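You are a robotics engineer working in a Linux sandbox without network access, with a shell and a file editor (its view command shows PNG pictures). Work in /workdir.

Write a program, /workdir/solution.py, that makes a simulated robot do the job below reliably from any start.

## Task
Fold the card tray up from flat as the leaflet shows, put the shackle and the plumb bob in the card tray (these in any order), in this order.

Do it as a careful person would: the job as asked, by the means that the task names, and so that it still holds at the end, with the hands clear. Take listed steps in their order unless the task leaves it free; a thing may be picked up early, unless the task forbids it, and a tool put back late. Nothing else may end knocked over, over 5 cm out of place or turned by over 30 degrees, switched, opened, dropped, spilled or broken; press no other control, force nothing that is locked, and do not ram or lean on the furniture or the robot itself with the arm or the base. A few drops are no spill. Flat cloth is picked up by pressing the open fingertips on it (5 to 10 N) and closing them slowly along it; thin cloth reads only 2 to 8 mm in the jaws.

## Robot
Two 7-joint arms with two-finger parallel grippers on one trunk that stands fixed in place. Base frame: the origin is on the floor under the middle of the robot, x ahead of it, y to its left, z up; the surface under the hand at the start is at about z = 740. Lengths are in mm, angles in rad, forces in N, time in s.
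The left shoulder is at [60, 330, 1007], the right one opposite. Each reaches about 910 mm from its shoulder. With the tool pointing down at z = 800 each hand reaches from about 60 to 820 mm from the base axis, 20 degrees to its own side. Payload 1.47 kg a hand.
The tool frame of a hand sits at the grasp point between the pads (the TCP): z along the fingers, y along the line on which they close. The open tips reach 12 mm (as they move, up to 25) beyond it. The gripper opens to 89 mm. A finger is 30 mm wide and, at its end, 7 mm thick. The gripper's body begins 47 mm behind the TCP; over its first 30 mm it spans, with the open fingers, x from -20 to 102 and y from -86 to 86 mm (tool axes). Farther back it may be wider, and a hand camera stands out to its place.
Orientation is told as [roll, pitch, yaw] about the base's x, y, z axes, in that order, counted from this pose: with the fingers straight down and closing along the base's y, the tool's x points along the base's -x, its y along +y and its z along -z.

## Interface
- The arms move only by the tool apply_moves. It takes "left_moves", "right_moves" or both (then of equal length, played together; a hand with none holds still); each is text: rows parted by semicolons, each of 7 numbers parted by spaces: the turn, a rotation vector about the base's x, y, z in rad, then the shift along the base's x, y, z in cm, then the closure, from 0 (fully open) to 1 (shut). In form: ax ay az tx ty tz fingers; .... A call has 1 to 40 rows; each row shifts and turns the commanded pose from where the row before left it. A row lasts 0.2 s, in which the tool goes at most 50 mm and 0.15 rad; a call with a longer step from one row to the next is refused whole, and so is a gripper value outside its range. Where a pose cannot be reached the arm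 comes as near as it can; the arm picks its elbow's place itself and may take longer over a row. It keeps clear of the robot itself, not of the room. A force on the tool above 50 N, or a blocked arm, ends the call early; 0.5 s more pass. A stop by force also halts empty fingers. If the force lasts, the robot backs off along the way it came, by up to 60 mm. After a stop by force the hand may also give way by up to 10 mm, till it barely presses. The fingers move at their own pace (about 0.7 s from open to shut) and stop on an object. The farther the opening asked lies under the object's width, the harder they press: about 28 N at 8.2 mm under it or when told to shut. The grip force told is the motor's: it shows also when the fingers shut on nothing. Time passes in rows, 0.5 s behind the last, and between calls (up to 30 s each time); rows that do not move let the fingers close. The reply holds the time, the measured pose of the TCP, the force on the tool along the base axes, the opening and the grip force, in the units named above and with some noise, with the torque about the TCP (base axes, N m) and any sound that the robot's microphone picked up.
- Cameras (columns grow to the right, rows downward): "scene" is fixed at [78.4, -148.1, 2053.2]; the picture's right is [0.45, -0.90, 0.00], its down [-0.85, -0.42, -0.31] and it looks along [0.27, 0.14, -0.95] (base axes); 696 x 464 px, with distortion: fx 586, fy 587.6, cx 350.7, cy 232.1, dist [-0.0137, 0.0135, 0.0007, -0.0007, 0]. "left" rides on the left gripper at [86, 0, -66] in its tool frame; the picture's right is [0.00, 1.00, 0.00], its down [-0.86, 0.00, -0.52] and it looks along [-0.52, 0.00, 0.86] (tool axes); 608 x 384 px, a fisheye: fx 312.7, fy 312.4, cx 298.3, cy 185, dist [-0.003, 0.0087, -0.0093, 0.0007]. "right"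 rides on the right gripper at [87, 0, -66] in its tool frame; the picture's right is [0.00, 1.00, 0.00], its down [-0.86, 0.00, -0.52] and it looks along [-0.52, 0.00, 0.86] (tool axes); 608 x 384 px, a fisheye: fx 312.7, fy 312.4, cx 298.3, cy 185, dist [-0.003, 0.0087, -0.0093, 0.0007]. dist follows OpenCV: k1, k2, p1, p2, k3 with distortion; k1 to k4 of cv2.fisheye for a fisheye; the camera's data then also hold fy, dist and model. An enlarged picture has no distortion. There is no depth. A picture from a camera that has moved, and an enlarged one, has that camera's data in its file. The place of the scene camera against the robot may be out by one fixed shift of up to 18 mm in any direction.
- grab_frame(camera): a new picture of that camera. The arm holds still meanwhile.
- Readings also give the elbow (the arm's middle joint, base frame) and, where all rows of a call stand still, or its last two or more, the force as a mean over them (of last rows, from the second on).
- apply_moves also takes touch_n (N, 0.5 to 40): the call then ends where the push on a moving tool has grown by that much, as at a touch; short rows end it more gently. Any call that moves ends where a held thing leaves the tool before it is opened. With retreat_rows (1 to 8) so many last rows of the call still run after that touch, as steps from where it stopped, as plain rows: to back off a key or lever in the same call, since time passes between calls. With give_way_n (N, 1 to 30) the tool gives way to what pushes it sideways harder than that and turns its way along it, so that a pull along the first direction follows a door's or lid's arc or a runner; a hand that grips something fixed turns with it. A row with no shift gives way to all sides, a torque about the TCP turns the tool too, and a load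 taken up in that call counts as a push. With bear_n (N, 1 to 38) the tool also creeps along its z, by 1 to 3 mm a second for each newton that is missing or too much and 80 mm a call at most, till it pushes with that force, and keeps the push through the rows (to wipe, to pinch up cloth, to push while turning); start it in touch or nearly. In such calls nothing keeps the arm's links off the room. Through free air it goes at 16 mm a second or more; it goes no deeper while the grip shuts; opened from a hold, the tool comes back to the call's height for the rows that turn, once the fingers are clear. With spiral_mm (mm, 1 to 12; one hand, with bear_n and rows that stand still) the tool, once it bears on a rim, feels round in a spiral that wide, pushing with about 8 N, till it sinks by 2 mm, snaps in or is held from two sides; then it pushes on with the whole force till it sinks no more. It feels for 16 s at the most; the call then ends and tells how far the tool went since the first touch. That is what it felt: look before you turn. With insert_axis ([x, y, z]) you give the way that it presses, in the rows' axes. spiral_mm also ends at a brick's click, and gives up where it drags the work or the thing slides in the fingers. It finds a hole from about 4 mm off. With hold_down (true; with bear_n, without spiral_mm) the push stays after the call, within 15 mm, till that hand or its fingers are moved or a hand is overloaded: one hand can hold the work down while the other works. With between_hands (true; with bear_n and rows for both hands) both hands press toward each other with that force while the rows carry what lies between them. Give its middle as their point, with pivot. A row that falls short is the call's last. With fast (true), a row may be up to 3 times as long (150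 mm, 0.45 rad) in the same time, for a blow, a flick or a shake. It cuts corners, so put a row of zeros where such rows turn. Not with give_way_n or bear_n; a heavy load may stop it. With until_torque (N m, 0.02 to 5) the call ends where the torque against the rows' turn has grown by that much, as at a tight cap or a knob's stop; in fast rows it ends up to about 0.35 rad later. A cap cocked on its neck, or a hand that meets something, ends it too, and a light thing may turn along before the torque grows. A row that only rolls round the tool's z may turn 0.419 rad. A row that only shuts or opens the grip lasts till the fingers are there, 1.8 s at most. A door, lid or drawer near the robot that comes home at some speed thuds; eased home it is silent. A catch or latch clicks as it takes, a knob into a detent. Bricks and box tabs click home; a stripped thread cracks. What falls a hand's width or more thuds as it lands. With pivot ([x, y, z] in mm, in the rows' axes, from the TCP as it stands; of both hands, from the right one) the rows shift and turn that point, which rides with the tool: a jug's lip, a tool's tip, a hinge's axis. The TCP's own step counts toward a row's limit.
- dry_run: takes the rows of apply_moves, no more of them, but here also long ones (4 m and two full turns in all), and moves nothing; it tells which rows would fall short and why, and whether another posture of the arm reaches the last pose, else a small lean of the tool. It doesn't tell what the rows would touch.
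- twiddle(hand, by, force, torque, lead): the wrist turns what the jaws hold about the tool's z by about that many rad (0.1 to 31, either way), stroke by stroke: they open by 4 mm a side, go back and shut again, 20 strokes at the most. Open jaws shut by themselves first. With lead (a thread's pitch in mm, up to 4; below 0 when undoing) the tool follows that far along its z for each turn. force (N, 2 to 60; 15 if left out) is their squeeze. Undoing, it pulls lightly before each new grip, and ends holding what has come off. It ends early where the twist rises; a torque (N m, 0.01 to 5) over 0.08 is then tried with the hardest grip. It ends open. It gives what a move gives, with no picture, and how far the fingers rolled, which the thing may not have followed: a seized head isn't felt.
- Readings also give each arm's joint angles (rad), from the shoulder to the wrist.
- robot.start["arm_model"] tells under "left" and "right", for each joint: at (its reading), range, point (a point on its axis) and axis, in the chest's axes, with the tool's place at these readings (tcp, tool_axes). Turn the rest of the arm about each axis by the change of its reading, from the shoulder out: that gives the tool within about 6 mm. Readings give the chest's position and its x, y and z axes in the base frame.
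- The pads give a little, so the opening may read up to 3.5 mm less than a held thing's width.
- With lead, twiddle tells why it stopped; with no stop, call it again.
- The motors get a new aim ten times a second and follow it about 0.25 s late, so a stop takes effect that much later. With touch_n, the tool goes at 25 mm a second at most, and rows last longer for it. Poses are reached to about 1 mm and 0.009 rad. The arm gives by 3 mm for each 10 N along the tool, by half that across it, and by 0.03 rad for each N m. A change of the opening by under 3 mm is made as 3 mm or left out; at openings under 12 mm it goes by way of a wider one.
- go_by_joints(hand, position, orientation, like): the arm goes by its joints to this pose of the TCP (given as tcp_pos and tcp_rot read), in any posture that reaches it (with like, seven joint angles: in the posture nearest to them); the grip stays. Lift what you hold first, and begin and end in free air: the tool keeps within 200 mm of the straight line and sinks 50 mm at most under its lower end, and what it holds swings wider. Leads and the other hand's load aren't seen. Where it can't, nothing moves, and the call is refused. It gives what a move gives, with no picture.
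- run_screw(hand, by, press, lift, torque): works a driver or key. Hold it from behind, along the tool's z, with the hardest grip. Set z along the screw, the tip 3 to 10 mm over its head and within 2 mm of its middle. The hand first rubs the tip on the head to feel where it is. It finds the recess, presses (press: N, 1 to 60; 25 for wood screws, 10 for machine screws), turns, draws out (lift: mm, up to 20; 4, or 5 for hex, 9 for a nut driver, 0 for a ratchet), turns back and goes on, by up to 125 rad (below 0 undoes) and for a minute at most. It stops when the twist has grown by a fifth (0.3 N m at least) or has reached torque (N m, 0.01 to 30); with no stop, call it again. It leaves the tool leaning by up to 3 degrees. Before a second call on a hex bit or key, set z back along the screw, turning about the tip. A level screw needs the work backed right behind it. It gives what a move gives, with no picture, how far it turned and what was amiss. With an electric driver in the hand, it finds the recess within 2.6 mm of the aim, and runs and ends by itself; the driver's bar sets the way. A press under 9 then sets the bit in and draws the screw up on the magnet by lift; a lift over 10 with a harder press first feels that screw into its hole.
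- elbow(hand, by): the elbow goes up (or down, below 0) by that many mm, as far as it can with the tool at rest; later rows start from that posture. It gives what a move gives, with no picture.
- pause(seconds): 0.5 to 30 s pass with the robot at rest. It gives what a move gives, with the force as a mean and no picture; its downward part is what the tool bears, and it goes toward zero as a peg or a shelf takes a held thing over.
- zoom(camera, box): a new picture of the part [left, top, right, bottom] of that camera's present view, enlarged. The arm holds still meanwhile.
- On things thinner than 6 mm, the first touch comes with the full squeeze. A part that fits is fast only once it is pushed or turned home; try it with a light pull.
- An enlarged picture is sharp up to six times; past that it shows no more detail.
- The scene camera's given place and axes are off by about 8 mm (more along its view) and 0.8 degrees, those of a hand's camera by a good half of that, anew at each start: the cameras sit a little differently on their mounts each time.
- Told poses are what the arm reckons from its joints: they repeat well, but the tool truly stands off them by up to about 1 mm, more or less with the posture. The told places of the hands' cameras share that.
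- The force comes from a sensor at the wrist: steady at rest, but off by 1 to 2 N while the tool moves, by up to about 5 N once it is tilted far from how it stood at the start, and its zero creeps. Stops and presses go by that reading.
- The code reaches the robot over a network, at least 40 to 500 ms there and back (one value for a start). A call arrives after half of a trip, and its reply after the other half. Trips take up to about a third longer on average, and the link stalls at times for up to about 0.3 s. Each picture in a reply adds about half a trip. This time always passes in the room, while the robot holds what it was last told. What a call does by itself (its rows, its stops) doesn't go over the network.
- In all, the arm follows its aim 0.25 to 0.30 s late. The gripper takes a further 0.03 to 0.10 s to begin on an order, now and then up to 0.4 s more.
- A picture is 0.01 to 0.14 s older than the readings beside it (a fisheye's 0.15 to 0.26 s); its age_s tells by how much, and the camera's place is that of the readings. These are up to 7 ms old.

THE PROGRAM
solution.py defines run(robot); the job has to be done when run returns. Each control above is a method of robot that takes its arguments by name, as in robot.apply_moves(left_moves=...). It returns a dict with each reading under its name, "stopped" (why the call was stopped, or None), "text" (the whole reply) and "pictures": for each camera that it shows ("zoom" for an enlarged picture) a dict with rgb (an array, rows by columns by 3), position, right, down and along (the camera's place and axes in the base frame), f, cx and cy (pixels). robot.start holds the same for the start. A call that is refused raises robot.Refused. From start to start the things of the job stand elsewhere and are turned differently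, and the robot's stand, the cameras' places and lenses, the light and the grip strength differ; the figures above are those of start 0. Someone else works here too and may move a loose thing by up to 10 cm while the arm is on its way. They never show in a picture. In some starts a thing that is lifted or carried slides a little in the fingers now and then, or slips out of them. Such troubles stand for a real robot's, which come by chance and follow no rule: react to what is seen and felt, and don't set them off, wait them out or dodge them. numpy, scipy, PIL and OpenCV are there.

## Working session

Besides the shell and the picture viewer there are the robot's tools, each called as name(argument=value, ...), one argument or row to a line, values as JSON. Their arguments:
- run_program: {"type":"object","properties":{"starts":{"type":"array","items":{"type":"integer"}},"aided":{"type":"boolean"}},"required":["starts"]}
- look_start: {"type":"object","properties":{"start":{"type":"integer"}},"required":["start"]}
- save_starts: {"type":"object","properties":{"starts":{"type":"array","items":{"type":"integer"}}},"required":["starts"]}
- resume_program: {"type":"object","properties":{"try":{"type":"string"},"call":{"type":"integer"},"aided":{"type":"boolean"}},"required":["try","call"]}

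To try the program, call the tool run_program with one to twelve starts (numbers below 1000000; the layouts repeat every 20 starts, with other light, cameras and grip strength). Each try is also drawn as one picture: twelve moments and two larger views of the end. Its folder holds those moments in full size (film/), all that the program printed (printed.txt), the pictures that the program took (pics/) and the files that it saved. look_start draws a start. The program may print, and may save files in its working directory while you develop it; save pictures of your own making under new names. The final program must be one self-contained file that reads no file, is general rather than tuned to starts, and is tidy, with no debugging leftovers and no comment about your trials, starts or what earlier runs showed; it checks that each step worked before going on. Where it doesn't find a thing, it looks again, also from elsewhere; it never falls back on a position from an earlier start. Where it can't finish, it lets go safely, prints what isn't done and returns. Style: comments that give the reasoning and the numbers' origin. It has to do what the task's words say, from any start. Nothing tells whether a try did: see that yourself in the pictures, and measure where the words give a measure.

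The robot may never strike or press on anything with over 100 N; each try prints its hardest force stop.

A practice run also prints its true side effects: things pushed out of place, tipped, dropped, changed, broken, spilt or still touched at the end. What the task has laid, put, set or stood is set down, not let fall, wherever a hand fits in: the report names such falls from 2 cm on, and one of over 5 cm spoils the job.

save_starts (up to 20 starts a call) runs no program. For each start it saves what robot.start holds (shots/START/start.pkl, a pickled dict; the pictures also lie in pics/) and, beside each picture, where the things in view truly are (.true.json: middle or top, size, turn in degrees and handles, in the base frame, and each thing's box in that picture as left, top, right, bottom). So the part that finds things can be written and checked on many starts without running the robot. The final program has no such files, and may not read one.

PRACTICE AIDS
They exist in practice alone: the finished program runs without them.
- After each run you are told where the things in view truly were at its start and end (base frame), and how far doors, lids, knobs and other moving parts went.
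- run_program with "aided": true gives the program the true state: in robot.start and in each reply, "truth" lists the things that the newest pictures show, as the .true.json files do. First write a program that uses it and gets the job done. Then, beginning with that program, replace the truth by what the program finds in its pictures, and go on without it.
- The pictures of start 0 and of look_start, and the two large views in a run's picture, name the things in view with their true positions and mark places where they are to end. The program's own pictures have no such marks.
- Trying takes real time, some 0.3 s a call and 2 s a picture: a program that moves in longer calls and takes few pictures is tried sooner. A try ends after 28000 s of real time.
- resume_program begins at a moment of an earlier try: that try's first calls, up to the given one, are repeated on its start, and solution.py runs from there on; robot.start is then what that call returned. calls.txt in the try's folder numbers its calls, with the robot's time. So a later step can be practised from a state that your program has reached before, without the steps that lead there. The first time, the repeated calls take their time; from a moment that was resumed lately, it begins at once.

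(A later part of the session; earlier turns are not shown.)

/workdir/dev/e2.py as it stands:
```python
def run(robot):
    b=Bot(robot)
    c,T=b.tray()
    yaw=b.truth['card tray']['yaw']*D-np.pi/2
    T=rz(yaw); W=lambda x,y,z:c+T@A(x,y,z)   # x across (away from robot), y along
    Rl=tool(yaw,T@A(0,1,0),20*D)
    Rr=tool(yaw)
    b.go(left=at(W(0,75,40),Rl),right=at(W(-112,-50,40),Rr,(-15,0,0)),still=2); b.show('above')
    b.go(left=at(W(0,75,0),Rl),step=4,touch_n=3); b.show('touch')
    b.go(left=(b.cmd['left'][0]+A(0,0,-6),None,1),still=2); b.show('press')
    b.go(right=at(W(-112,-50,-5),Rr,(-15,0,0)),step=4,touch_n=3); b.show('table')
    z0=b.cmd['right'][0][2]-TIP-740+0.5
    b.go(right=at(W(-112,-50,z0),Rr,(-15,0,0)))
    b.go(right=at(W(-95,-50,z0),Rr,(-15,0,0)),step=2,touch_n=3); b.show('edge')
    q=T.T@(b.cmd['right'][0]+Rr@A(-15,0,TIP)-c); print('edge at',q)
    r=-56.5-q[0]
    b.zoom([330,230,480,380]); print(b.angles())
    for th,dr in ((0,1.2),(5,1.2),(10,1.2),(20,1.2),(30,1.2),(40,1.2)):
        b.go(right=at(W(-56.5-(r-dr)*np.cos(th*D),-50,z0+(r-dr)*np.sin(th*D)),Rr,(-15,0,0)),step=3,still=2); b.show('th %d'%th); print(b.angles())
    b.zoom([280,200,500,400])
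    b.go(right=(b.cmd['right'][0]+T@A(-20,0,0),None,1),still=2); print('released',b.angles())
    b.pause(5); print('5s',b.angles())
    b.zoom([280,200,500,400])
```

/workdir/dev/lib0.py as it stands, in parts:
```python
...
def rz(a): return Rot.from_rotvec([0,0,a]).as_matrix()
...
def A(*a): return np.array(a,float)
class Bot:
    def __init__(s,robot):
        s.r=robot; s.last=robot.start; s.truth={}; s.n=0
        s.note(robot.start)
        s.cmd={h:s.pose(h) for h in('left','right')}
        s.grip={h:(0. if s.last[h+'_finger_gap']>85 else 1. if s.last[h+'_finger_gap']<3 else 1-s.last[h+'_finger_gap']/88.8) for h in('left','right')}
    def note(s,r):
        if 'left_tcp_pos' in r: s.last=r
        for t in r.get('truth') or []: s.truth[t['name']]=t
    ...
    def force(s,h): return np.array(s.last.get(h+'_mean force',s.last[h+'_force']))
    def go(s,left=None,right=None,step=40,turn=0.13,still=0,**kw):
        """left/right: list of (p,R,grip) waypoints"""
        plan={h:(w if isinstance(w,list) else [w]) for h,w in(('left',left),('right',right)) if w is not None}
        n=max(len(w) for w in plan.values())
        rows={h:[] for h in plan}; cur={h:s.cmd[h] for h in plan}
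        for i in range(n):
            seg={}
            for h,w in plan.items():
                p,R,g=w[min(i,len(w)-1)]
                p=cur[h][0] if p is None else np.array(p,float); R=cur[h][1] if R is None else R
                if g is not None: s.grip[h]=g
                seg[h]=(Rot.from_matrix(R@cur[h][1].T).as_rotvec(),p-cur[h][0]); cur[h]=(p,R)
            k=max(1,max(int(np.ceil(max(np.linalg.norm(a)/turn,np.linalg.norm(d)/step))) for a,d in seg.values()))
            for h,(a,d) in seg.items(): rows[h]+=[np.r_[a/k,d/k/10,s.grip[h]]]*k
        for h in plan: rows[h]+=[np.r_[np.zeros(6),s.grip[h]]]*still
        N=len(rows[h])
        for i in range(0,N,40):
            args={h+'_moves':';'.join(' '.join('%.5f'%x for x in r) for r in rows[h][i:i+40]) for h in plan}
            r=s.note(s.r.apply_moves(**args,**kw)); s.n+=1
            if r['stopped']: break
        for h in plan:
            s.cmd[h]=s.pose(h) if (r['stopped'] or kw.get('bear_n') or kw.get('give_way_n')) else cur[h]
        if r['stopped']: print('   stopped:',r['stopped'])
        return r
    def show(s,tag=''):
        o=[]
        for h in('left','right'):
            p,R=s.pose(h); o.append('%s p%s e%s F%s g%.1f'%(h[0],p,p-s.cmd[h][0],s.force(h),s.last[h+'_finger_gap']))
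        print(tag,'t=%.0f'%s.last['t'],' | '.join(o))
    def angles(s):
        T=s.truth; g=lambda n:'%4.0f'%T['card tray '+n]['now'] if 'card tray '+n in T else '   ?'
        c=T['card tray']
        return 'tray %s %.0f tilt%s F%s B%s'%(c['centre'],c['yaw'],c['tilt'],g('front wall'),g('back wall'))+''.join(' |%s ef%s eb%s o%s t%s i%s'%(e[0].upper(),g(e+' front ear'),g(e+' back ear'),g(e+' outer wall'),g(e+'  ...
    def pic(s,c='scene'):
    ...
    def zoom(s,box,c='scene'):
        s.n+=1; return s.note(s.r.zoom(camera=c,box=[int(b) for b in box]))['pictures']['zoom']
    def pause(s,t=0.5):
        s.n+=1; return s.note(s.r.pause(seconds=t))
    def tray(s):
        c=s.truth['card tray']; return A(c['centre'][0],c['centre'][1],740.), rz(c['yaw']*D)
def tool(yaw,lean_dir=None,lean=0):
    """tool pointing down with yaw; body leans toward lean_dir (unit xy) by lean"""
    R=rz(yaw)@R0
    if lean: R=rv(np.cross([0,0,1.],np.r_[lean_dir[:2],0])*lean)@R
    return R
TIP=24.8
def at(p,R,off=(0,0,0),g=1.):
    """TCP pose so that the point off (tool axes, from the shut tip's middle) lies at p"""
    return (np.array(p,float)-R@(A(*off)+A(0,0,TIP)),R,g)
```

run_program(
  starts=[4],
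  aided=true,
)

```text
start 4: the program ran to its end; ended at 34 s after 17 calls; force stops 0; side effects: card tray is still touched; picture: runs/004_start4/film.png
truly, at the start (base frame, mm): card tray middle [434.0, 123.0, 741.0], turned 94.0 degrees; shackle middle [490.0, -125.0, 759.0], turned 21.0 degrees; card tray inside top [430.0, 123.0, 743.0], turned 94.0 degrees; plumb bob middle [529.0, -227.0, 761.0], turned 101.0 degrees; goods board middle [509.0, -175.0, 744.0], turned 21.0 degrees; card tray left inner wall middle [446.0, -43.0, 741.0], turned to -0.0 degrees (shut 90.0, open 0.0); card tray right outer wall middle [426.0, 236.0, 741.0], turned to 0.0 degrees (shut 90.0, open 0.0); card tray right wall top middle [424.0, 263.0, 741.0], turned to -0.0 degrees (shut 90.0, open 0.0); card tray right back ear middle [347.0, 227.0, 741.0], turned to -0.0 degrees (shut 90.0, open 0.0); card tray right inner wall middle [422.0, 290.0, 741.0], turned to -0.0 degrees (shut 90.0, open 0.0); card tray left wall top middle [444.0, -16.0, 741.0], turned to -0.0 degrees (shut 90.0, open 0.0); card tray right front ear middle [505.0, 238.0, 741.0], turned to -0.0 degrees (shut 90.0, open 0.0); card tray back wall middle [354.0, 118.0, 741.0], turned to -0.0 degrees (shut 90.0, open 0.0); leaflet middle [653.0, 266.0, 873.0], turned -85.0 degrees; card tray front wall middle [514.0, 129.0, 741.0], turned to -0.0 degrees (shut 90.0, open 0.0); card tray left outer wall middle [442.0, 11.0, 741.0], turned to 0.0 degrees (shut 90.0, open 0.0)
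truly, at the end (base frame, mm): card tray middle [440.0, 125.0, 741.0], turned 96.0 degrees; shackle middle [490.0, -125.0, 759.0], turned 20.0 degrees; card tray inside top [436.0, 125.0, 743.0], turned 96.0 degrees; plumb bob middle [529.0, -227.0, 761.0], turned 100.0 degrees; card tray right outer wall middle [427.0, 237.0, 742.0], turned to 0.0 degrees (shut 90.0, open 0.0); card tray right wall top middle [424.0, 264.0, 742.0], turned to -0.0 degrees (shut 90.0, open 0.0); card tray back wall middle [359.0, 116.0, 742.0], turned to 0.0 degrees (shut 90.0, open 0.0); card tray right back ear middle [349.0, 225.0, 742.0], turned to 0.0 degrees (shut 90.0, open 0.0); card tray right inner wall middle [421.0, 291.0, 742.0], turned to -0.0 degrees (shut 90.0, open 0.0); card tray right front ear middle [506.0, 243.0, 742.0], turned to 0.0 degrees (shut 90.0, open 0.0); card tray left back ear middle [373.0, 7.0, 742.0], turned to 0.0 degrees (shut 90.0, open 0.0); card tray front wall middle [520.0, 134.0, 742.0], turned to 0.0 degrees (shut 90.0, open 0.0); card tray left outer wall middle [452.0, 13.0, 742.0], turned to 0.0 degrees (shut 90.0, open 0.0); card tray left wall top middle [455.0, -14.0, 742.0], turned to -0.0 degrees (shut 90.0, open 0.0); card tray left inner wall middle [458.0, -41.0, 742.0], turned to -0.0 degrees (shut 90.0, open 0.0); card tray left front ear middle [531.0, 25.0, 742.0], turned to 0.0 degrees (shut 90.0, open 0.0)
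truly, parts that move: card tray left inner wall turns from 90 (shut) to 0 (open) degrees: -0 at the start, -0 to -0 on the way, -0 at the end; card tray right outer wall turns from 90 (shut) to 0 (open) degrees: 0 at the start, 0 to 0 on the way, 0 at the end; card tray right wall top turns from 90 (shut) to 0 (open) degrees: -0 at the start, -0 to -0 on the way, -0 at the end; card tray right back ear turns from 90 (shut) to 0 (open) degrees: -0 at the start, -0 to -0 on the way, 0 at the end; card tray right inner wall turns from 90 (shut) to 0 (open) degrees: -0 at the start, -0 to -0 on the way, -0 at the end; card tray left wall top turns from 90 (shut) to 0 (open) degrees: -0 at the start, -0 to -0 on the way, -0 at the end; card tray right front ear turns from 90 (shut) to 0 (open) degrees: -0 at the start, -0 to -0 on the way, 0 at the end; card tray back wall turns from 90 (shut) to 0 (open) degrees: -0 at the start, -0 to -0 on the way, 0 at the end
hand): the force on the tool changed by as much as was asked; the commanded pose now lies on the row's line, as far along as the tool got
table t=11 l p[428.3 206.1 767.7] e[0.2 0.1 5.9] F[-0.1  0.3  3.1] g0.0 | r p[309.8  64.2 764.5] e[0. 0. 0.] F[-0.6  0.2 -0.1] g0.0
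   stopped: stopped in row 9 (right hand): the force on the tool changed by as much as was asked; the commanded pose now lies on the row's line, as far along as the tool got
edge t=15 l p[428.3 206.4 767.8] e[0.2 0.4 6. ] F[0.5 0.2 0.2] g0.0 | r p[323.6  65.2 765. ] e[0. 0. 0.] F[-0.8  0.1 -0.4] g0.0
edge at [-99.2 -50.    0.2]
tray [440.0, 125.0, 741.0] 96 tilt0 F   0 B   0 |L ef   0 eb   0 o   0 t  -0 i  -0 |R ef   0 eb   0 o   0 t  -0 i  -0
th 0 t=17 l p[428.6 206.3 767.9] e[0.5 0.3 6.1] F[ 0.5 -0.1 -0.3] g0.0 | r p[324.3  65.4 764.6] e[-0.5  0.2 -0.4] F[-0.4  0.1 -0.1] g0.0
tray [440.0, 125.0, 741.0] 96 tilt0 F   0 B   0 |L ef   0 eb   0 o   0 t  -0 i  -0 |R ef   0 eb   0 o   0 t  -0 i  -0
th 5 t=18 l p[428.6 206.3 767.9] e[0.5 0.3 6.1] F[ 0.5 -0.1 -0.3] g0.0 | r p[324.3  65.5 768.5] e[-0.7  0.2 -0.1] F[-0.4  0.2 -0. ] g0.0
tray [440.0, 125.0, 741.0] 96 tilt0 F   0 B   0 |L ef   0 eb   0 o   0 t  -0 i  -0 |R ef   0 eb   0 o   0 t  -0 i  -0
th 10 t=20 l p[428.6 206.3 767.9] e[0.5 0.3 6.1] F[ 0.5 -0.1 -0.3] g0.0 | r p[325.2  65.7 771.7] e[-0.2  0.4 -0.5] F[-0.   0.2 -0.1] g0.0
tray [440.0, 125.0, 741.0] 96 tilt0 F   0 B   0 |L ef   0 eb   0 o   0 t  -0 i  -0 |R ef   0 eb   0 o   0 t  -0 i  -0
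th 20 t=22 l p[428.6 206.3 767.9] e[0.5 0.3 6.1] F[ 0.5 -0.2 -0.3] g0.0 | r p[326.4  65.3 778.5] e[-0.9 -0.1 -0.7] F[-0.7 -0.3 -0.2] g0.0
tray [440.0, 125.0, 741.0] 96 tilt0 F   0 B   0 |L ef   0 eb   0 o   0 t  -0 i  -0 |R ef   0 eb   0 o   0 t  -0 i  -0
th 30 t=24 l p[428.6 206.3 767.9] e[0.5 0.3 6.1] F[ 0.4 -0.1 -0.2] g0.0 | r p[329.7  65.8 785. ] e[-0.6  0.2 -0.7] F[-0.3 -0.1 -0.1] g0.0
tray [440.0, 125.0, 741.0] 96 tilt0 F   0 B   0 |L ef   0 eb   0 o   0 t  -0 i  -0 |R ef   0 eb   0 o   0 t  -0 i  -0
th 40 t=26 l p[428.6 206.3 767.9] e[0.5 0.3 6.1] F[ 0.4 -0.1 -0.3] g0.0 | r p[333.6  65.8 791.5] e[-0.9 -0.1 -0.2] F[-0.3  0.1 -0.1] g0.0
tray [440.0, 125.0, 741.0] 96 tilt0 F   0 B   0 |L ef   0 eb   0 o   0 t  -0 i  -0 |R ef   0 eb   0 o   0 t  -0 i  -0
released tray [440.0, 125.0, 741.0] 96 tilt0 F   0 B   0 |L ef   0 eb   0 o   0 t  -0 i  -0 |R ef   0 eb   0 o   0 t  -0 i  -0
5s tray [440.0, 125.0, 741.0] 96 tilt0 F   0 B   0 |L ef   0 eb   0 o   0 t  -0 i  -0 |R ef   0 eb   0 o   0 t  -0 i  -0
```

```bash
cd /workdir; python3 - <<'EOF'
s=open('dev/lib0.py').read()
s=s.replace("""        if r['stopped']: print('   stopped:',r['stopped'])""","""        if r['stopped'] and 'as much as was asked' not in r['stopped']: print('   stopped:',r['stopped'])
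        if 'sound' in r['text'] or 'heard' in r['text']: print('   ',[l for l in r['text'].split('\\n') if 'sound' in l or 'heard' in l])""")
s=s.replace("""o.append('%s p%s e%s F%s g%.1f'%(h[0],p,p-s.cmd[h][0],s.force(h),s.last[h+'_finger_gap']))""","""o.append('%s e%s F%s'%(h[0],f1(p-s.cmd[h][0]),f1(s.force(h))))""")
s=s.replace("""        print(tag,'t=%.0f'%s.last['t'],' | '.join(o))""","""        print(tag,' '.join(o),s.angles() if ang else '')""").replace("def show(s,tag=''):","def show(s,tag='',ang=False):")
s=s.replace("""g=lambda n:'%4.0f'%T['card tray '+n]['now'] if 'card tray '+n in T else '   ?'""","""g=lambda n:'%d'%round(T['card tray '+n]['now']) if 'card tray '+n in T else '?'""")
s=s.replace("""'tray %s %.0f tilt%s F%s B%s'%(c['centre'],c['yaw'],c['tilt'],g('front wall'),g('back wall'))+''.join(' |%s ef%s eb%s o%s t%s i%s'""","""'@%d,%d,%d %d/%d F%s B%s'%(*c['centre'],c['yaw'],c['tilt'],g('front wall'),g('back wall'))+''.join(' %s:%s,%s;%s,%s,%s'""")
s=s.replace("class Bot:","def f1(v): return '('+','.join('%.1f'%x for x in v)+')'\nclass Bot:")
open('dev/lib0.py','w').write(s)
s=open('dev/e2.py').read()
s=s.replace("b.go(left=(b.cmd['left'][0]+A(0,0,-6),None,1),still=2); b.show('press')","r=b.go(left=(None,None,1),still=3,bear_n=25,hold_down=True); b.show('press'); print(r['text'].split(chr(10))[-4:])")
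s=s.replace("b.show('th %d'%th); print(b.angles())","b.show('th %d'%th,1)")
open('dev/e2.py','w').write(s)
EOF
./mk dev/lib0.py dev/e2.py
```

```text
(no output)
```

run_program(
  starts=[4],
  aided=true,
)

```text
start 4: the program ran to its end; ended at 34 s after 17 calls; force stops 0; side effects: card tray is still touched; picture: runs/005_start4/film.png
truly, at the start (base frame, mm): card tray middle [434.0, 123.0, 741.0], turned 94.0 degrees; shackle middle [490.0, -125.0, 759.0], turned 21.0 degrees; card tray inside top [430.0, 123.0, 743.0], turned 94.0 degrees; plumb bob middle [529.0, -227.0, 761.0], turned 101.0 degrees; goods board middle [509.0, -175.0, 744.0], turned 21.0 degrees; card tray left inner wall middle [446.0, -43.0, 741.0], turned to -0.0 degrees (shut 90.0, open 0.0); card tray right outer wall middle [426.0, 236.0, 741.0], turned to 0.0 degrees (shut 90.0, open 0.0); card tray right wall top middle [424.0, 263.0, 741.0], turned to -0.0 degrees (shut 90.0, open 0.0); card tray right back ear middle [347.0, 227.0, 741.0], turned to -0.0 degrees (shut 90.0, open 0.0); card tray right inner wall middle [422.0, 290.0, 741.0], turned to -0.0 degrees (shut 90.0, open 0.0); card tray left wall top middle [444.0, -16.0, 741.0], turned to -0.0 degrees (shut 90.0, open 0.0); card tray right front ear middle [505.0, 238.0, 741.0], turned to -0.0 degrees (shut 90.0, open 0.0); card tray back wall middle [354.0, 118.0, 741.0], turned to -0.0 degrees (shut 90.0, open 0.0); leaflet middle [653.0, 266.0, 873.0], turned -85.0 degrees; card tray front wall middle [514.0, 129.0, 741.0], turned to -0.0 degrees (shut 90.0, open 0.0); card tray left outer wall middle [442.0, 11.0, 741.0], turned to 0.0 degrees (shut 90.0, open 0.0)
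truly, at the end (base frame, mm): card tray middle [436.0, 122.0, 741.0], turned 94.0 degrees; shackle middle [491.0, -125.0, 759.0], turned 20.0 degrees; card tray inside top [432.0, 122.0, 743.0], turned 94.0 degrees; plumb bob middle [529.0, -228.0, 761.0], turned 100.0 degrees; card tray right outer wall middle [428.0, 235.0, 742.0], turned to 0.0 degrees (shut 90.0, open 0.0); card tray right wall top middle [427.0, 262.0, 742.0], turned to -0.0 degrees (shut 90.0, open 0.0); card tray back wall middle [356.0, 117.0, 742.0], turned to 1.4 degrees (shut 90.0, open 0.0); card tray right back ear middle [350.0, 226.0, 742.0], turned to 0.0 degrees (shut 90.0, open 0.0); card tray right inner wall middle [425.0, 289.0, 742.0], turned to -0.0 degrees (shut 90.0, open 0.0); card tray right front ear middle [508.0, 237.0, 742.0], turned to 0.0 degrees (shut 90.0, open 0.0); card tray left back ear middle [365.0, 8.0, 742.0], turned to 0.0 degrees (shut 90.0, open 0.0); card tray front wall middle [517.0, 128.0, 742.0], turned to 0.0 degrees (shut 90.0, open 0.0); card tray left outer wall middle [444.0, 10.0, 742.0], turned to 0.0 degrees (shut 90.0, open 0.0); card tray left wall top middle [446.0, -17.0, 742.0], turned to 0.0 degrees (shut 90.0, open 0.0); card tray left inner wall middle [448.0, -44.0, 742.0], turned to 0.0 degrees (shut 90.0, open 0.0); card tray left front ear middle [523.0, 19.0, 742.0], turned to 0.0 degrees (shut 90.0, open 0.0)
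truly, parts that move: card tray left inner wall turns from 90 (shut) to 0 (open) degrees: -0 at the start, -0 to -0 on the way, 0 at the end; card tray right outer wall turns from 90 (shut) to 0 (open) degrees: 0 at the start, 0 to 0 on the way, 0 at the end; card tray right wall top turns from 90 (shut) to 0 (open) degrees: -0 at the start, -0 to -0 on the way, -0 at the end; card tray right back ear turns from 90 (shut) to 0 (open) degrees: -0 at the start, -0 to -0 on the way, 0 at the end; card tray right inner wall turns from 90 (shut) to 0 (open) degrees: -0 at the start, -0 to -0 on the way, -0 at the end; card tray left wall top turns from 90 (shut) to 0 (open) degrees: -0 at the start, -0 to -0 on the way, 0 at the end; card tray right front ear turns from 90 (shut) to 0 (open) degrees: -0 at the start, -0 to -0 on the way, 0 at the end; card tray back wall turns from 90 (shut) to 0 (open) degrees: -0 at the start, -0 to 1.4 on the way, 1.4 at the end
above l e(-0.6,0.2,-0.2) F(1.2,0.1,-1.1) r e(-0.2,0.8,0.5) F(-0.3,0.6,-0.5) 
touch l e(0.0,0.0,0.0) F(0.1,0.3,0.9) r e(-0.2,0.3,0.5) F(0.0,0.3,-0.3) 
press l e(0.0,0.0,0.0) F(-7.1,6.2,21.1) r e(-0.3,0.2,0.6) F(-0.0,0.2,-0.3) 
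['right_elbow: [127.0, -227.2, 1278.0]', "left joints allow a turn about the tool's z of: [0.873, -6.283]", 'chest position: [-0.4, 0.0, 1006.8]', 'chest axes: [[1.0, 0.0, 0.0005], [0.0, 1.0, 0.0], [-0.0005, 0.0, 1.0]]']
table l e(0.1,-0.1,0.0) F(-8.8,7.1,24.8) r e(0.0,0.0,0.0) F(-0.4,0.2,0.0) 
edge l e(1.3,-0.5,0.1) F(-5.5,5.6,23.1) r e(0.0,0.0,0.0) F(-0.4,0.0,-0.6) 
edge at [-103.   -50.4    0.2]
@436,123,741 94/0 F0 B0 L:0,0;0,0,0 R:0,0;0,0,0
th 0 l e(1.4,-0.5,0.1) F(-5.2,5.5,22.6) r e(-0.5,0.4,-0.1) F(-1.9,-0.8,0.2) @436,123,741 94/0 F0 B0 L:0,0;0,0,0 R:0,0;0,0,0
th 5 l e(1.4,-0.5,0.1) F(-6.0,5.8,24.4) r e(0.3,0.8,0.4) F(-1.1,0.1,-0.3) @436,123,741 94/0 F0 B1 L:0,0;0,0,0 R:0,0;0,0,0
th 10 l e(1.5,-0.6,0.1) F(-6.2,5.9,23.6) r e(-0.2,-0.0,-0.1) F(-0.5,0.2,0.1) @436,123,741 94/0 F0 B1 L:0,0;0,0,0 R:0,0;0,0,0
th 20 l e(1.5,-0.6,0.1) F(-6.1,5.8,23.6) r e(0.3,0.4,-0.2) F(-0.5,-0.3,-0.1) @436,122,741 94/0 F0 B1 L:0,0;0,0,0 R:0,0;0,0,0
th 30 l e(1.6,-0.6,0.1) F(-6.0,5.7,23.5) r e(0.5,0.3,0.2) F(-0.1,0.2,-0.1) @436,122,741 94/0 F0 B1 L:0,0;0,0,0 R:0,0;0,0,0
th 40 l e(1.6,-0.7,0.1) F(-5.9,5.6,23.4) r e(0.4,0.5,-0.2) F(-0.3,0.1,-0.0) @436,122,741 94/0 F0 B1 L:0,0;0,0,0 R:0,0;0,0,0
released @436,122,741 94/0 F0 B1 L:0,0;0,0,0 R:0,0;0,0,0
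5s @436,122,741 94/0 F0 B1 L:0,0;0,0,0 R:0,0;0,0,0
```

```bash
cd /workdir; cat > dev/e2.py <<'EOF'
def run(robot):
    b=Bot(robot)
    c,T=b.tray()
    yaw=b.truth['card tray']['yaw']*D-np.pi/2
    T=rz(yaw); W=lambda x,y,z:c+T@A(x,y,z)   # x across (away from robot), y along
    Rl=tool(yaw,T@A(0,1,0),25*D)
    Rr=tool(yaw,T@A(0,-1,0),10*D)
    O=(-15,7,0)
    b.go(left=at(W(30,10,40),Rl),right=at(W(-112,0,40),Rr,O),still=2); b.show('above')
    b.go(left=at(W(30,10,0),Rl),step=4,touch_n=3); b.show('touch')
    r=b.go(left=(None,None,1),still=3,bear_n=30,hold_down=True); b.show('press')
    b.go(right=at(W(-112,0,-5),Rr,O),step=4,touch_n=3); b.show('table')
    tip=lambda:T.T@(b.cmd['right'][0]+Rr@(A(*O)+A(0,0,TIP))-c)
    z0=tip()[2]+0.3; print(tip())
    b.go(right=at(W(-112,0,z0),Rr,O))
    b.go(right=at(W(-95,0,z0),Rr,O),step=2,touch_n=3); b.show('edge')
    q=tip(); print('edge at',q)
    r=-56.5-q[0]
    b.zoom([330,230,480,380]); print(b.angles())
    for th,dr in ((0,1),(0,2),(0,3),(3,3),(6,3),(10,3),(20,3),(30,3),(40,3),(50,3)):
        b.go(right=at(W(-56.5-(r-dr)*np.cos(th*D),0,z0+(r-dr)*np.sin(th*D)),Rr,O),step=3,still=2); b.show('th %d'%th,1)
    b.zoom([280,200,500,400])
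    b.go(right=(b.cmd['right'][0]+T@A(-20,0,0),None,1),still=2); print('released',b.angles())
    b.pause(5); print('5s',b.angles())
    b.zoom([280,200,500,400])
EOF
./mk dev/lib0.py dev/e2.py
```

```text
(no output)
```

run_program(
  starts=[4],
  aided=true,
)

```text
start 4: the program ran to its end; ended at 40 s after 21 calls; force stops 0; side effects: card tray is still touched; picture: runs/006_start4/film.png
truly, at the start (base frame, mm): card tray middle [434.0, 123.0, 741.0], turned 94.0 degrees; shackle middle [490.0, -125.0, 759.0], turned 21.0 degrees; card tray inside top [430.0, 123.0, 743.0], turned 94.0 degrees; plumb bob middle [529.0, -227.0, 761.0], turned 101.0 degrees; goods board middle [509.0, -175.0, 744.0], turned 21.0 degrees; card tray left inner wall middle [446.0, -43.0, 741.0], turned to -0.0 degrees (shut 90.0, open 0.0); card tray right outer wall middle [426.0, 236.0, 741.0], turned to 0.0 degrees (shut 90.0, open 0.0); card tray right wall top middle [424.0, 263.0, 741.0], turned to -0.0 degrees (shut 90.0, open 0.0); card tray right back ear middle [347.0, 227.0, 741.0], turned to -0.0 degrees (shut 90.0, open 0.0); card tray right inner wall middle [422.0, 290.0, 741.0], turned to -0.0 degrees (shut 90.0, open 0.0); card tray left wall top middle [444.0, -16.0, 741.0], turned to -0.0 degrees (shut 90.0, open 0.0); card tray right front ear middle [505.0, 238.0, 741.0], turned to -0.0 degrees (shut 90.0, open 0.0); card tray back wall middle [354.0, 118.0, 741.0], turned to -0.0 degrees (shut 90.0, open 0.0); leaflet middle [653.0, 266.0, 873.0], turned -85.0 degrees; card tray front wall middle [514.0, 129.0, 741.0], turned to -0.0 degrees (shut 90.0, open 0.0); card tray left outer wall middle [442.0, 11.0, 741.0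], turned to 0.0 degrees (shut 90.0, open 0.0)
truly, at the end (base frame, mm): card tray middle [437.0, 121.0, 741.0], turned 94.0 degrees; shackle middle [492.0, -127.0, 759.0], turned 20.0 degrees; card tray inside top [433.0, 121.0, 743.0], turned 94.0 degrees; plumb bob middle [529.0, -229.0, 761.0], turned 100.0 degrees; card tray front wall middle [518.0, 126.0, 742.0], turned to 0.0 degrees (shut 90.0, open 0.0); card tray back wall middle [357.0, 115.0, 742.0], turned to 1.1 degrees (shut 90.0, open 0.0); card tray right outer wall middle [430.0, 233.0, 742.0], turned to 0.0 degrees (shut 90.0, open 0.0); card tray right front ear middle [509.0, 235.0, 742.0], turned to 0.0 degrees (shut 90.0, open 0.0); card tray left back ear middle [365.0, 6.0, 742.0], turned to 0.0 degrees (shut 90.0, open 0.0); card tray right wall top middle [428.0, 260.0, 742.0], turned to -0.0 degrees (shut 90.0, open 0.0); card tray left outer wall middle [445.0, 9.0, 742.0], turned to 0.0 degrees (shut 90.0, open 0.0); card tray right back ear middle [351.0, 225.0, 742.0], turned to 0.0 degrees (shut 90.0, open 0.0); card tray left front ear middle [523.0, 17.0, 742.0], turned to 0.0 degrees (shut 90.0, open 0.0); card tray right inner wall middle [426.0, 287.0, 742.0], turned to -0.0 degrees (shut 90.0, open 0.0); card tray left wall top middle [446.0, -19.0, 742.0], turned to -0.0 degrees (shut 90.0, open 0.0); card tray left inner wall middle [448.0, -45.0, 742.0], turned to 0.0 degrees (shut 90.0, open 0.0)
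truly, parts that move: card tray left inner wall turns from 90 (shut) to 0 (open) degrees: -0 at the start, -0 to -0 on the way, 0 at the end; card tray right outer wall turns from 90 (shut) to 0 (open) degrees: 0 at the start, 0 to 0 on the way, 0 at the end; card tray right wall top turns from 90 (shut) to 0 (open) degrees: -0 at the start, -0 to -0 on the way, -0 at the end; card tray right back ear turns from 90 (shut) to 0 (open) degrees: -0 at the start, -0 to -0 on the way, 0 at the end; card tray right inner wall turns from 90 (shut) to 0 (open) degrees: -0 at the start, -0 to -0 on the way, -0 at the end; card tray left wall top turns from 90 (shut) to 0 (open) degrees: -0 at the start, -0 to -0 on the way, -0 at the end; card tray right front ear turns from 90 (shut) to 0 (open) degrees: -0 at the start, -0 to -0 on the way, 0 at the end; card tray back wall turns from 90 (shut) to 0 (open) degrees: -0 at the start, -0 to 4.5 on the way, 1.1 at the end
above l e(-0.4,-0.8,-0.3) F(0.9,-0.2,-1.0) r e(-0.4,0.2,-0.7) F(-0.3,0.6,-0.4) 
touch l e(0.0,0.0,0.0) F(0.8,0.3,0.9) r e(-0.4,0.0,-0.6) F(-0.3,0.1,-0.2) 
press l e(0.0,0.0,0.0) F(-6.0,8.2,21.7) r e(-0.8,0.1,-0.5) F(-0.4,0.1,-0.2) 
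table l e(0.1,-0.1,0.0) F(-7.4,9.6,27.7) r e(0.0,0.0,0.0) F(-0.3,0.3,0.1) 
[-112.8   -0.3    1.6]
edge l e(0.3,-0.4,0.0) F(-6.5,9.8,28.2) r e(0.0,0.0,0.0) F(-0.7,0.3,-0.5) 
edge at [-102.7    0.5    2.4]
@436,122,741 94/0 F0 B0 L:0,0;0,0,0 R:0,0;0,0,0
th 0 l e(0.3,-0.4,0.0) F(-6.2,9.8,27.8) r e(-0.6,0.0,-0.3) F(-1.8,-0.1,0.5) @436,122,741 94/0 F0 B0 L:0,0;0,0,0 R:0,0;0,0,0
th 0 l e(0.4,-0.5,0.0) F(-6.0,9.7,27.6) r e(-1.5,-0.1,-0.3) F(-4.8,-1.4,2.8) @436,122,741 94/0 F0 B0 L:0,0;0,0,0 R:0,0;0,0,0
th 0 l e(0.4,-0.5,0.0) F(-5.9,9.6,27.5) r e(-2.4,-0.0,-0.3) F(-6.2,-2.6,3.8) @436,122,741 94/0 F0 B0 L:0,0;0,0,0 R:0,0;0,0,0
th 3 l e(0.8,-0.9,-0.2) F(-4.9,8.5,27.0) r e(-1.9,-0.7,-1.8) F(-4.5,0.2,0.1) @437,121,741 94/0 F0 B1 L:0,0;0,0,0 R:0,0;0,0,0
th 6 l e(0.9,-0.9,-0.2) F(-4.8,8.4,26.9) r e(-2.0,-0.5,-2.2) F(-3.3,0.7,-1.4) @437,121,741 94/0 F0 B3 L:0,0;0,0,0 R:0,0;0,0,0
th 10 l e(1.0,-1.0,-0.2) F(-5.5,8.7,28.5) r e(-2.2,-0.9,-2.4) F(-4.0,-0.0,-1.4) @437,121,741 94/0 F0 B4 L:0,0;0,0,0 R:0,0;0,0,0
th 20 l e(1.0,-1.0,-0.2) F(-6.2,8.9,30.0) r e(-0.4,-0.2,-0.5) F(-0.4,0.1,-0.2) @437,121,741 94/0 F0 B1 L:0,0;0,0,0 R:0,0;0,0,0
th 30 l e(1.0,-1.0,-0.2) F(-6.1,8.8,29.9) r e(0.2,-0.6,-0.6) F(-0.2,0.3,-0.3) @437,121,741 94/0 F0 B1 L:0,0;0,0,0 R:0,0;0,0,0
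th 40 l e(1.1,-1.1,-0.2) F(-6.0,8.8,29.8) r e(0.1,-0.7,-0.3) F(-0.6,0.2,-0.0) @437,121,741 94/0 F0 B1 L:0,0;0,0,0 R:0,0;0,0,0
th 50 l e(1.1,-1.1,-0.2) F(-6.0,8.7,29.7) r e(0.3,-0.4,-0.2) F(-0.5,-0.1,-0.5) @437,121,741 94/0 F0 B1 L:0,0;0,0,0 R:0,0;0,0,0
released @437,121,741 94/0 F0 B1 L:0,0;0,0,0 R:0,0;0,0,0
5s @437,121,741 94/0 F0 B1 L:0,0;0,0,0 R:0,0;0,0,0
```

```bash
cd /workdir; cat > dev/e2.py <<'EOF'
def run(robot):
    b=Bot(robot)
    c,T=b.tray()
    yaw=b.truth['card tray']['yaw']*D-np.pi/2
    T=rz(yaw); W=lambda x,y,z:c+T@A(x,y,z)   # x across (away from robot), y along
    Rl=tool(yaw,T@A(0.5,0.866,0),25*D)
    Rr=tool(yaw-90*D,T@A(-1,0,0),8*D)   # tool y = +x
    G=0.5; O=(0,-22,-1.1)
    b.go(left=at(W(40,30,40),Rl),right=at(W(-112,-20,40),Rr,O,G),still=2); b.show('above')
    b.go(left=at(W(40,30,0),Rl),step=4,touch_n=3); b.show('touch')
    r=b.go(left=(None,None,1),still=3,bear_n=30,hold_down=True); b.show('press')
    b.go(right=at(W(-112,-20,-5),Rr,O,G),step=4,touch_n=3); b.show('table')
    tip=lambda:T.T@(b.cmd['right'][0]+Rr@(A(*O)+A(0,0,TIP))-c)
    z0=tip()[2]+0.1; print(tip())
    b.go(right=at(W(-112,-20,z0),Rr,O,G))
    b.go(right=at(W(-95,-20,z0),Rr,O,G),step=2,touch_n=3); b.show('edge')
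    q=tip(); print('edge at',q)
    r=-56.5-q[0]
    b.zoom([380,260,480,330]); print(b.angles())
    for th,dr in ((0,2),(0,4),(3,4),(6,4),(10,4),(20,4),(30,4),(40,4),(50,4)):
        b.go(right=at(W(-56.5-(r-dr)*np.cos(th*D),-20,z0+(r-dr)*np.sin(th*D)),Rr,O,G),step=5,still=2); b.show('th %d'%th,1)
    b.zoom([280,200,500,400])
    b.go(right=(b.cmd['right'][0]+T@A(-20,0,20),None,G),still=2); print('released',b.angles())
    b.pause(5); print('5s',b.angles())
    b.zoom([280,200,500,400])
EOF
./mk dev/lib0.py dev/e2.py
```

```text
(no output)
```

run_program(
  starts=[4],
  aided=true,
)

```text
start 4: the program ran to its end; ended at 39 s after 20 calls; force stops 0; side effects: card tray is still touched; picture: runs/007_start4/film.png
truly, at the start (base frame, mm): card tray middle [434.0, 123.0, 741.0], turned 94.0 degrees; shackle middle [490.0, -125.0, 759.0], turned 21.0 degrees; card tray inside top [430.0, 123.0, 743.0], turned 94.0 degrees; plumb bob middle [529.0, -227.0, 761.0], turned 101.0 degrees; goods board middle [509.0, -175.0, 744.0], turned 21.0 degrees; card tray left inner wall middle [446.0, -43.0, 741.0], turned to -0.0 degrees (shut 90.0, open 0.0); card tray right outer wall middle [426.0, 236.0, 741.0], turned to 0.0 degrees (shut 90.0, open 0.0); card tray right wall top middle [424.0, 263.0, 741.0], turned to -0.0 degrees (shut 90.0, open 0.0); card tray right back ear middle [347.0, 227.0, 741.0], turned to -0.0 degrees (shut 90.0, open 0.0); card tray right inner wall middle [422.0, 290.0, 741.0], turned to -0.0 degrees (shut 90.0, open 0.0); card tray left wall top middle [444.0, -16.0, 741.0], turned to -0.0 degrees (shut 90.0, open 0.0); card tray right front ear middle [505.0, 238.0, 741.0], turned to -0.0 degrees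 (shut 90.0, open 0.0); card tray back wall middle [354.0, 118.0, 741.0], turned to -0.0 degrees (shut 90.0, open 0.0); leaflet middle [653.0, 266.0, 873.0], turned -85.0 degrees; card tray front wall middle [514.0, 129.0, 741.0], turned to -0.0 degrees (shut 90.0, open 0.0); card tray left outer wall middle [442.0, 11.0, 741.0], turned to 0.0 degrees (shut 90.0, open 0.0)
truly, at the end (base frame, mm): card tray middle [438.0, 121.0, 742.0], turned 94.0 degrees; shackle middle [493.0, -127.0, 759.0], turned 20.0 degrees; card tray inside top [434.0, 120.0, 743.0], turned 94.0 degrees; plumb bob middle [530.0, -230.0, 761.0], turned 100.0 degrees; card tray front wall middle [519.0, 126.0, 742.0], turned to 0.3 degrees (shut 90.0, open 0.0); card tray back wall middle [358.0, 115.0, 742.0], turned to -0.1 degrees (shut 90.0, open 0.0); card tray right front ear middle [510.0, 235.0, 742.0], turned to 0.5 degrees (shut 90.0, open 0.0); card tray right outer wall middle [430.0, 233.0, 742.0], turned to 0.6 degrees (shut 90.0, open 0.0); card tray right wall top middle [429.0, 260.0, 742.0], turned to -0.0 degrees (shut 90.0, open 0.0); card tray left back ear middle [367.0, 6.0, 742.0], turned to 0.1 degrees (shut 90.0, open 0.0); card tray right inner wall middle [427.0, 287.0, 742.0], turned to -0.0 degrees (shut 90.0, open 0.0); card tray right back ear middle [352.0, 224.0, 742.0], turned to 0.1 degrees (shut 90.0, open 0.0); card tray left outer wall middle [446.0, 8.0, 742.0], turned to 0.8 degrees (shut 90.0, open 0.0); card tray left front ear middle [525.0, 17.0, 742.0], turned to 0.0 degrees (shut 90.0, open 0.0); card tray left wall top middle [448.0, -19.0, 742.0], turned to -0.8 degrees (shut 90.0, open 0.0); card tray left inner wall middle [450.0, -46.0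, 742.0], turned to -0.8 degrees (shut 90.0, open 0.0)
truly, parts that move: card tray left inner wall turns from 90 (shut) to 0 (open) degrees: -0 at the start, -0.8 to -0 on the way, -0.8 at the end; card tray right outer wall turns from 90 (shut) to 0 (open) degrees: 0 at the start, 0 to 1.9 on the way, 0.6 at the end; card tray right wall top turns from 90 (shut) to 0 (open) degrees: -0 at the start, -0 to -0 on the way, -0 at the end; card tray right back ear turns from 90 (shut) to 0 (open) degrees: -0 at the start, -0 to 0.1 on the way, 0.1 at the end; card tray right inner wall turns from 90 (shut) to 0 (open) degrees: -0 at the start, -0 to -0 on the way, -0 at the end; card tray left wall top turns from 90 (shut) to 0 (open) degrees: -0 at the start, -1.2 to -0 on the way, -0.8 at the end; card tray right front ear turns from 90 (shut) to 0 (open) degrees: -0 at the start, -0 to 0.5 on the way, 0.5 at the end; card tray back wall turns from 90 (shut) to 0 (open) degrees: -0 at the start, -0.1 to 9.6 on the way, -0.1 at the end
above l e(-0.5,0.4,0.1) F(0.9,-0.3,-0.3) r e(-0.3,-0.1,-0.0) F(-0.1,0.4,-0.1) 
touch l e(0.0,0.0,0.0) F(0.3,-0.2,1.0) r e(-0.3,-0.3,0.1) F(0.0,0.1,-0.1) 
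press l e(0.0,0.0,0.0) F(-4.0,9.0,21.6) r e(-0.7,-0.3,0.3) F(0.1,0.1,-0.1) 
table l e(0.1,-0.2,0.0) F(-5.6,11.7,29.2) r e(0.0,0.0,0.0) F(-0.2,-0.2,0.0) 
[-112.3  -19.9    0.8]
edge l e(0.2,-0.4,0.0) F(-5.0,11.3,28.9) r e(0.0,0.0,0.0) F(-0.7,-0.5,-0.2) 
edge at [-102.9  -20.9    0.8]
@435,122,742 94/0 F0 B0 L:0,0;0,0,0 R:0,0;0,0,0
th 0 l e(0.2,-0.5,0.0) F(-4.9,11.2,28.8) r e(-1.5,-0.2,-0.1) F(-2.9,-2.1,0.8) @435,122,742 94/0 F0 B0 L:0,0;0,0,0 R:0,0;0,0,0
th 0 l e(0.6,-0.4,0.2) F(-4.6,10.8,28.5) r e(-3.2,-0.2,-0.2) F(-4.8,-2.1,1.6) @435,122,742 94/0 F0 B0 L:0,0;0,0,0 R:0,0;0,0,0
th 3 l e(0.8,-0.6,0.2) F(-4.1,10.3,28.2) r e(-2.9,-0.3,-2.1) F(-4.9,-1.9,-0.5) @435,122,742 94/0 F0 B0 L:0,0;0,0,0 R:0,0;0,0,0
th 6 l e(1.0,-0.7,0.2) F(-3.7,10.0,27.9) r e(-3.1,-0.3,-2.2) F(-4.9,-2.5,-0.5) @435,122,742 94/1 F1 B1 L:0,0;0,0,0 R:0,0;0,0,0
th 10 l e(1.1,-0.8,0.2) F(-3.4,9.9,27.9) r e(-3.3,-0.3,-1.5) F(-4.9,-2.5,-0.7) @436,122,743 94/2 F2 B2 L:0,0;0,0,0 R:0,0;0,0,0
th 20 l e(1.3,-1.1,0.2) F(-2.9,9.8,28.8) r e(-4.1,-0.4,-2.7) F(-6.3,-2.0,-0.5) @436,122,745 94/4 F4 B3 L:0,0;0,0,0 R:0,0;1,0,0
th 30 l e(1.5,-1.2,0.3) F(-2.1,9.6,29.1) r e(-5.6,-0.7,-2.0) F(-9.1,-3.1,-0.3) @436,122,747 94/6 F6 B4 L:0,0;0,-1,0 R:0,0;1,0,0
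th 40 l e(1.8,-1.3,0.3) F(-1.6,9.3,28.8) r e(-8.2,-0.9,-3.0) F(-12.8,-4.6,0.7) @437,121,748 94/7 F7 B6 L:0,0;1,-1,-1 R:0,0;2,0,0
th 50 l e(3.8,-1.4,0.0) F(1.3,8.4,28.2) r e(-9.4,-1.7,-3.3) F(-14.4,-5.5,1.0) @439,121,749 94/8 F8 B10 L:0,0;1,-1,-1 R:0,0;2,0,0
released @438,121,742 94/0 F0 B0 L:0,0;1,-1,-1 R:0,0;1,0,0
5s @438,121,742 94/0 F0 B0 L:0,0;1,-1,-1 R:0,0;1,0,0
```

```bash
cd /workdir; cat > dev/e2.py <<'EOF'
def run(robot):
    b=Bot(robot)
    c,T=b.tray()
    yaw=b.truth['card tray']['yaw']*D-np.pi/2
    T=rz(yaw); W=lambda x,y,z:c+T@A(x,y,z)   # x across (away from robot), y along
    Rl=tool(yaw,T@A(0,1,0),30*D)
    Rr=tool(yaw-270*D,T@A(-1,0,0),8*D)   # tool y = -x
    G=0.5; O=(0,22,-1.1); U=-30
    b.go(right=[(A(400,-100,950),tool(-100*D),G),(A(400,-100,950),tool(-200*D),G),(A(400,-50,900),Rr,G)])
    b.go(left=at(W(-5,45,40),Rl),right=at(W(-112,U,40),Rr,O,G),still=2); b.show('above')
    b.go(left=at(W(-5,45,0),Rl),step=4,touch_n=3)
    r=b.go(left=(None,None,1),still=3,bear_n=30,hold_down=True); b.show('press')
    b.go(right=at(W(-112,U,-5),Rr,O,G),step=4,touch_n=3)
    tip=lambda:T.T@(b.cmd['right'][0]+Rr@(A(*O)+A(0,0,TIP))-c)
    z0=tip()[2]+0.1
    b.go(right=at(W(-95,U,z0),Rr,O,G),step=2,touch_n=3); b.show('edge')
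    q=tip(); print('edge at',q)
    r=-56.5-q[0]
    for th,dr in ((0,4),(10,4),(20,4),(30,4),(40,4),(50,4),(60,6)):
        b.go(right=at(W(-56.5-(r-dr)*np.cos(th*D),U,z0+(r-dr)*np.sin(th*D)),Rr,O,G),step=5,still=2); b.show('th %d'%th,1)
    b.zoom([280,200,500,400])
    z=z0+(r-6)*np.sin(60*D)
    b.go(right=at(W(-110,U,z),Rr,O,G),still=2); b.show('released',1)
    for x in (-70,-58,-48,-38):
        b.go(right=at(W(-110,U,20),Rr,O,G),step=20)
        b.go(right=[at(W(-85,U,20),Rr,O,G),at(W(x,U,32),Rr,O,G)],step=10,still=2); b.show('x %d'%x,1)
        if x==-38: b.zoom([280,200,500,400])
        b.go(right=at(W(-95,U,32),Rr,O,G),step=10,still=2); print('  back',b.angles())
    b.pause(10); print('10s',b.angles())
    b.zoom([280,200,500,400])
EOF
./mk dev/lib0.py dev/e2.py
```

```text
(no output)
```

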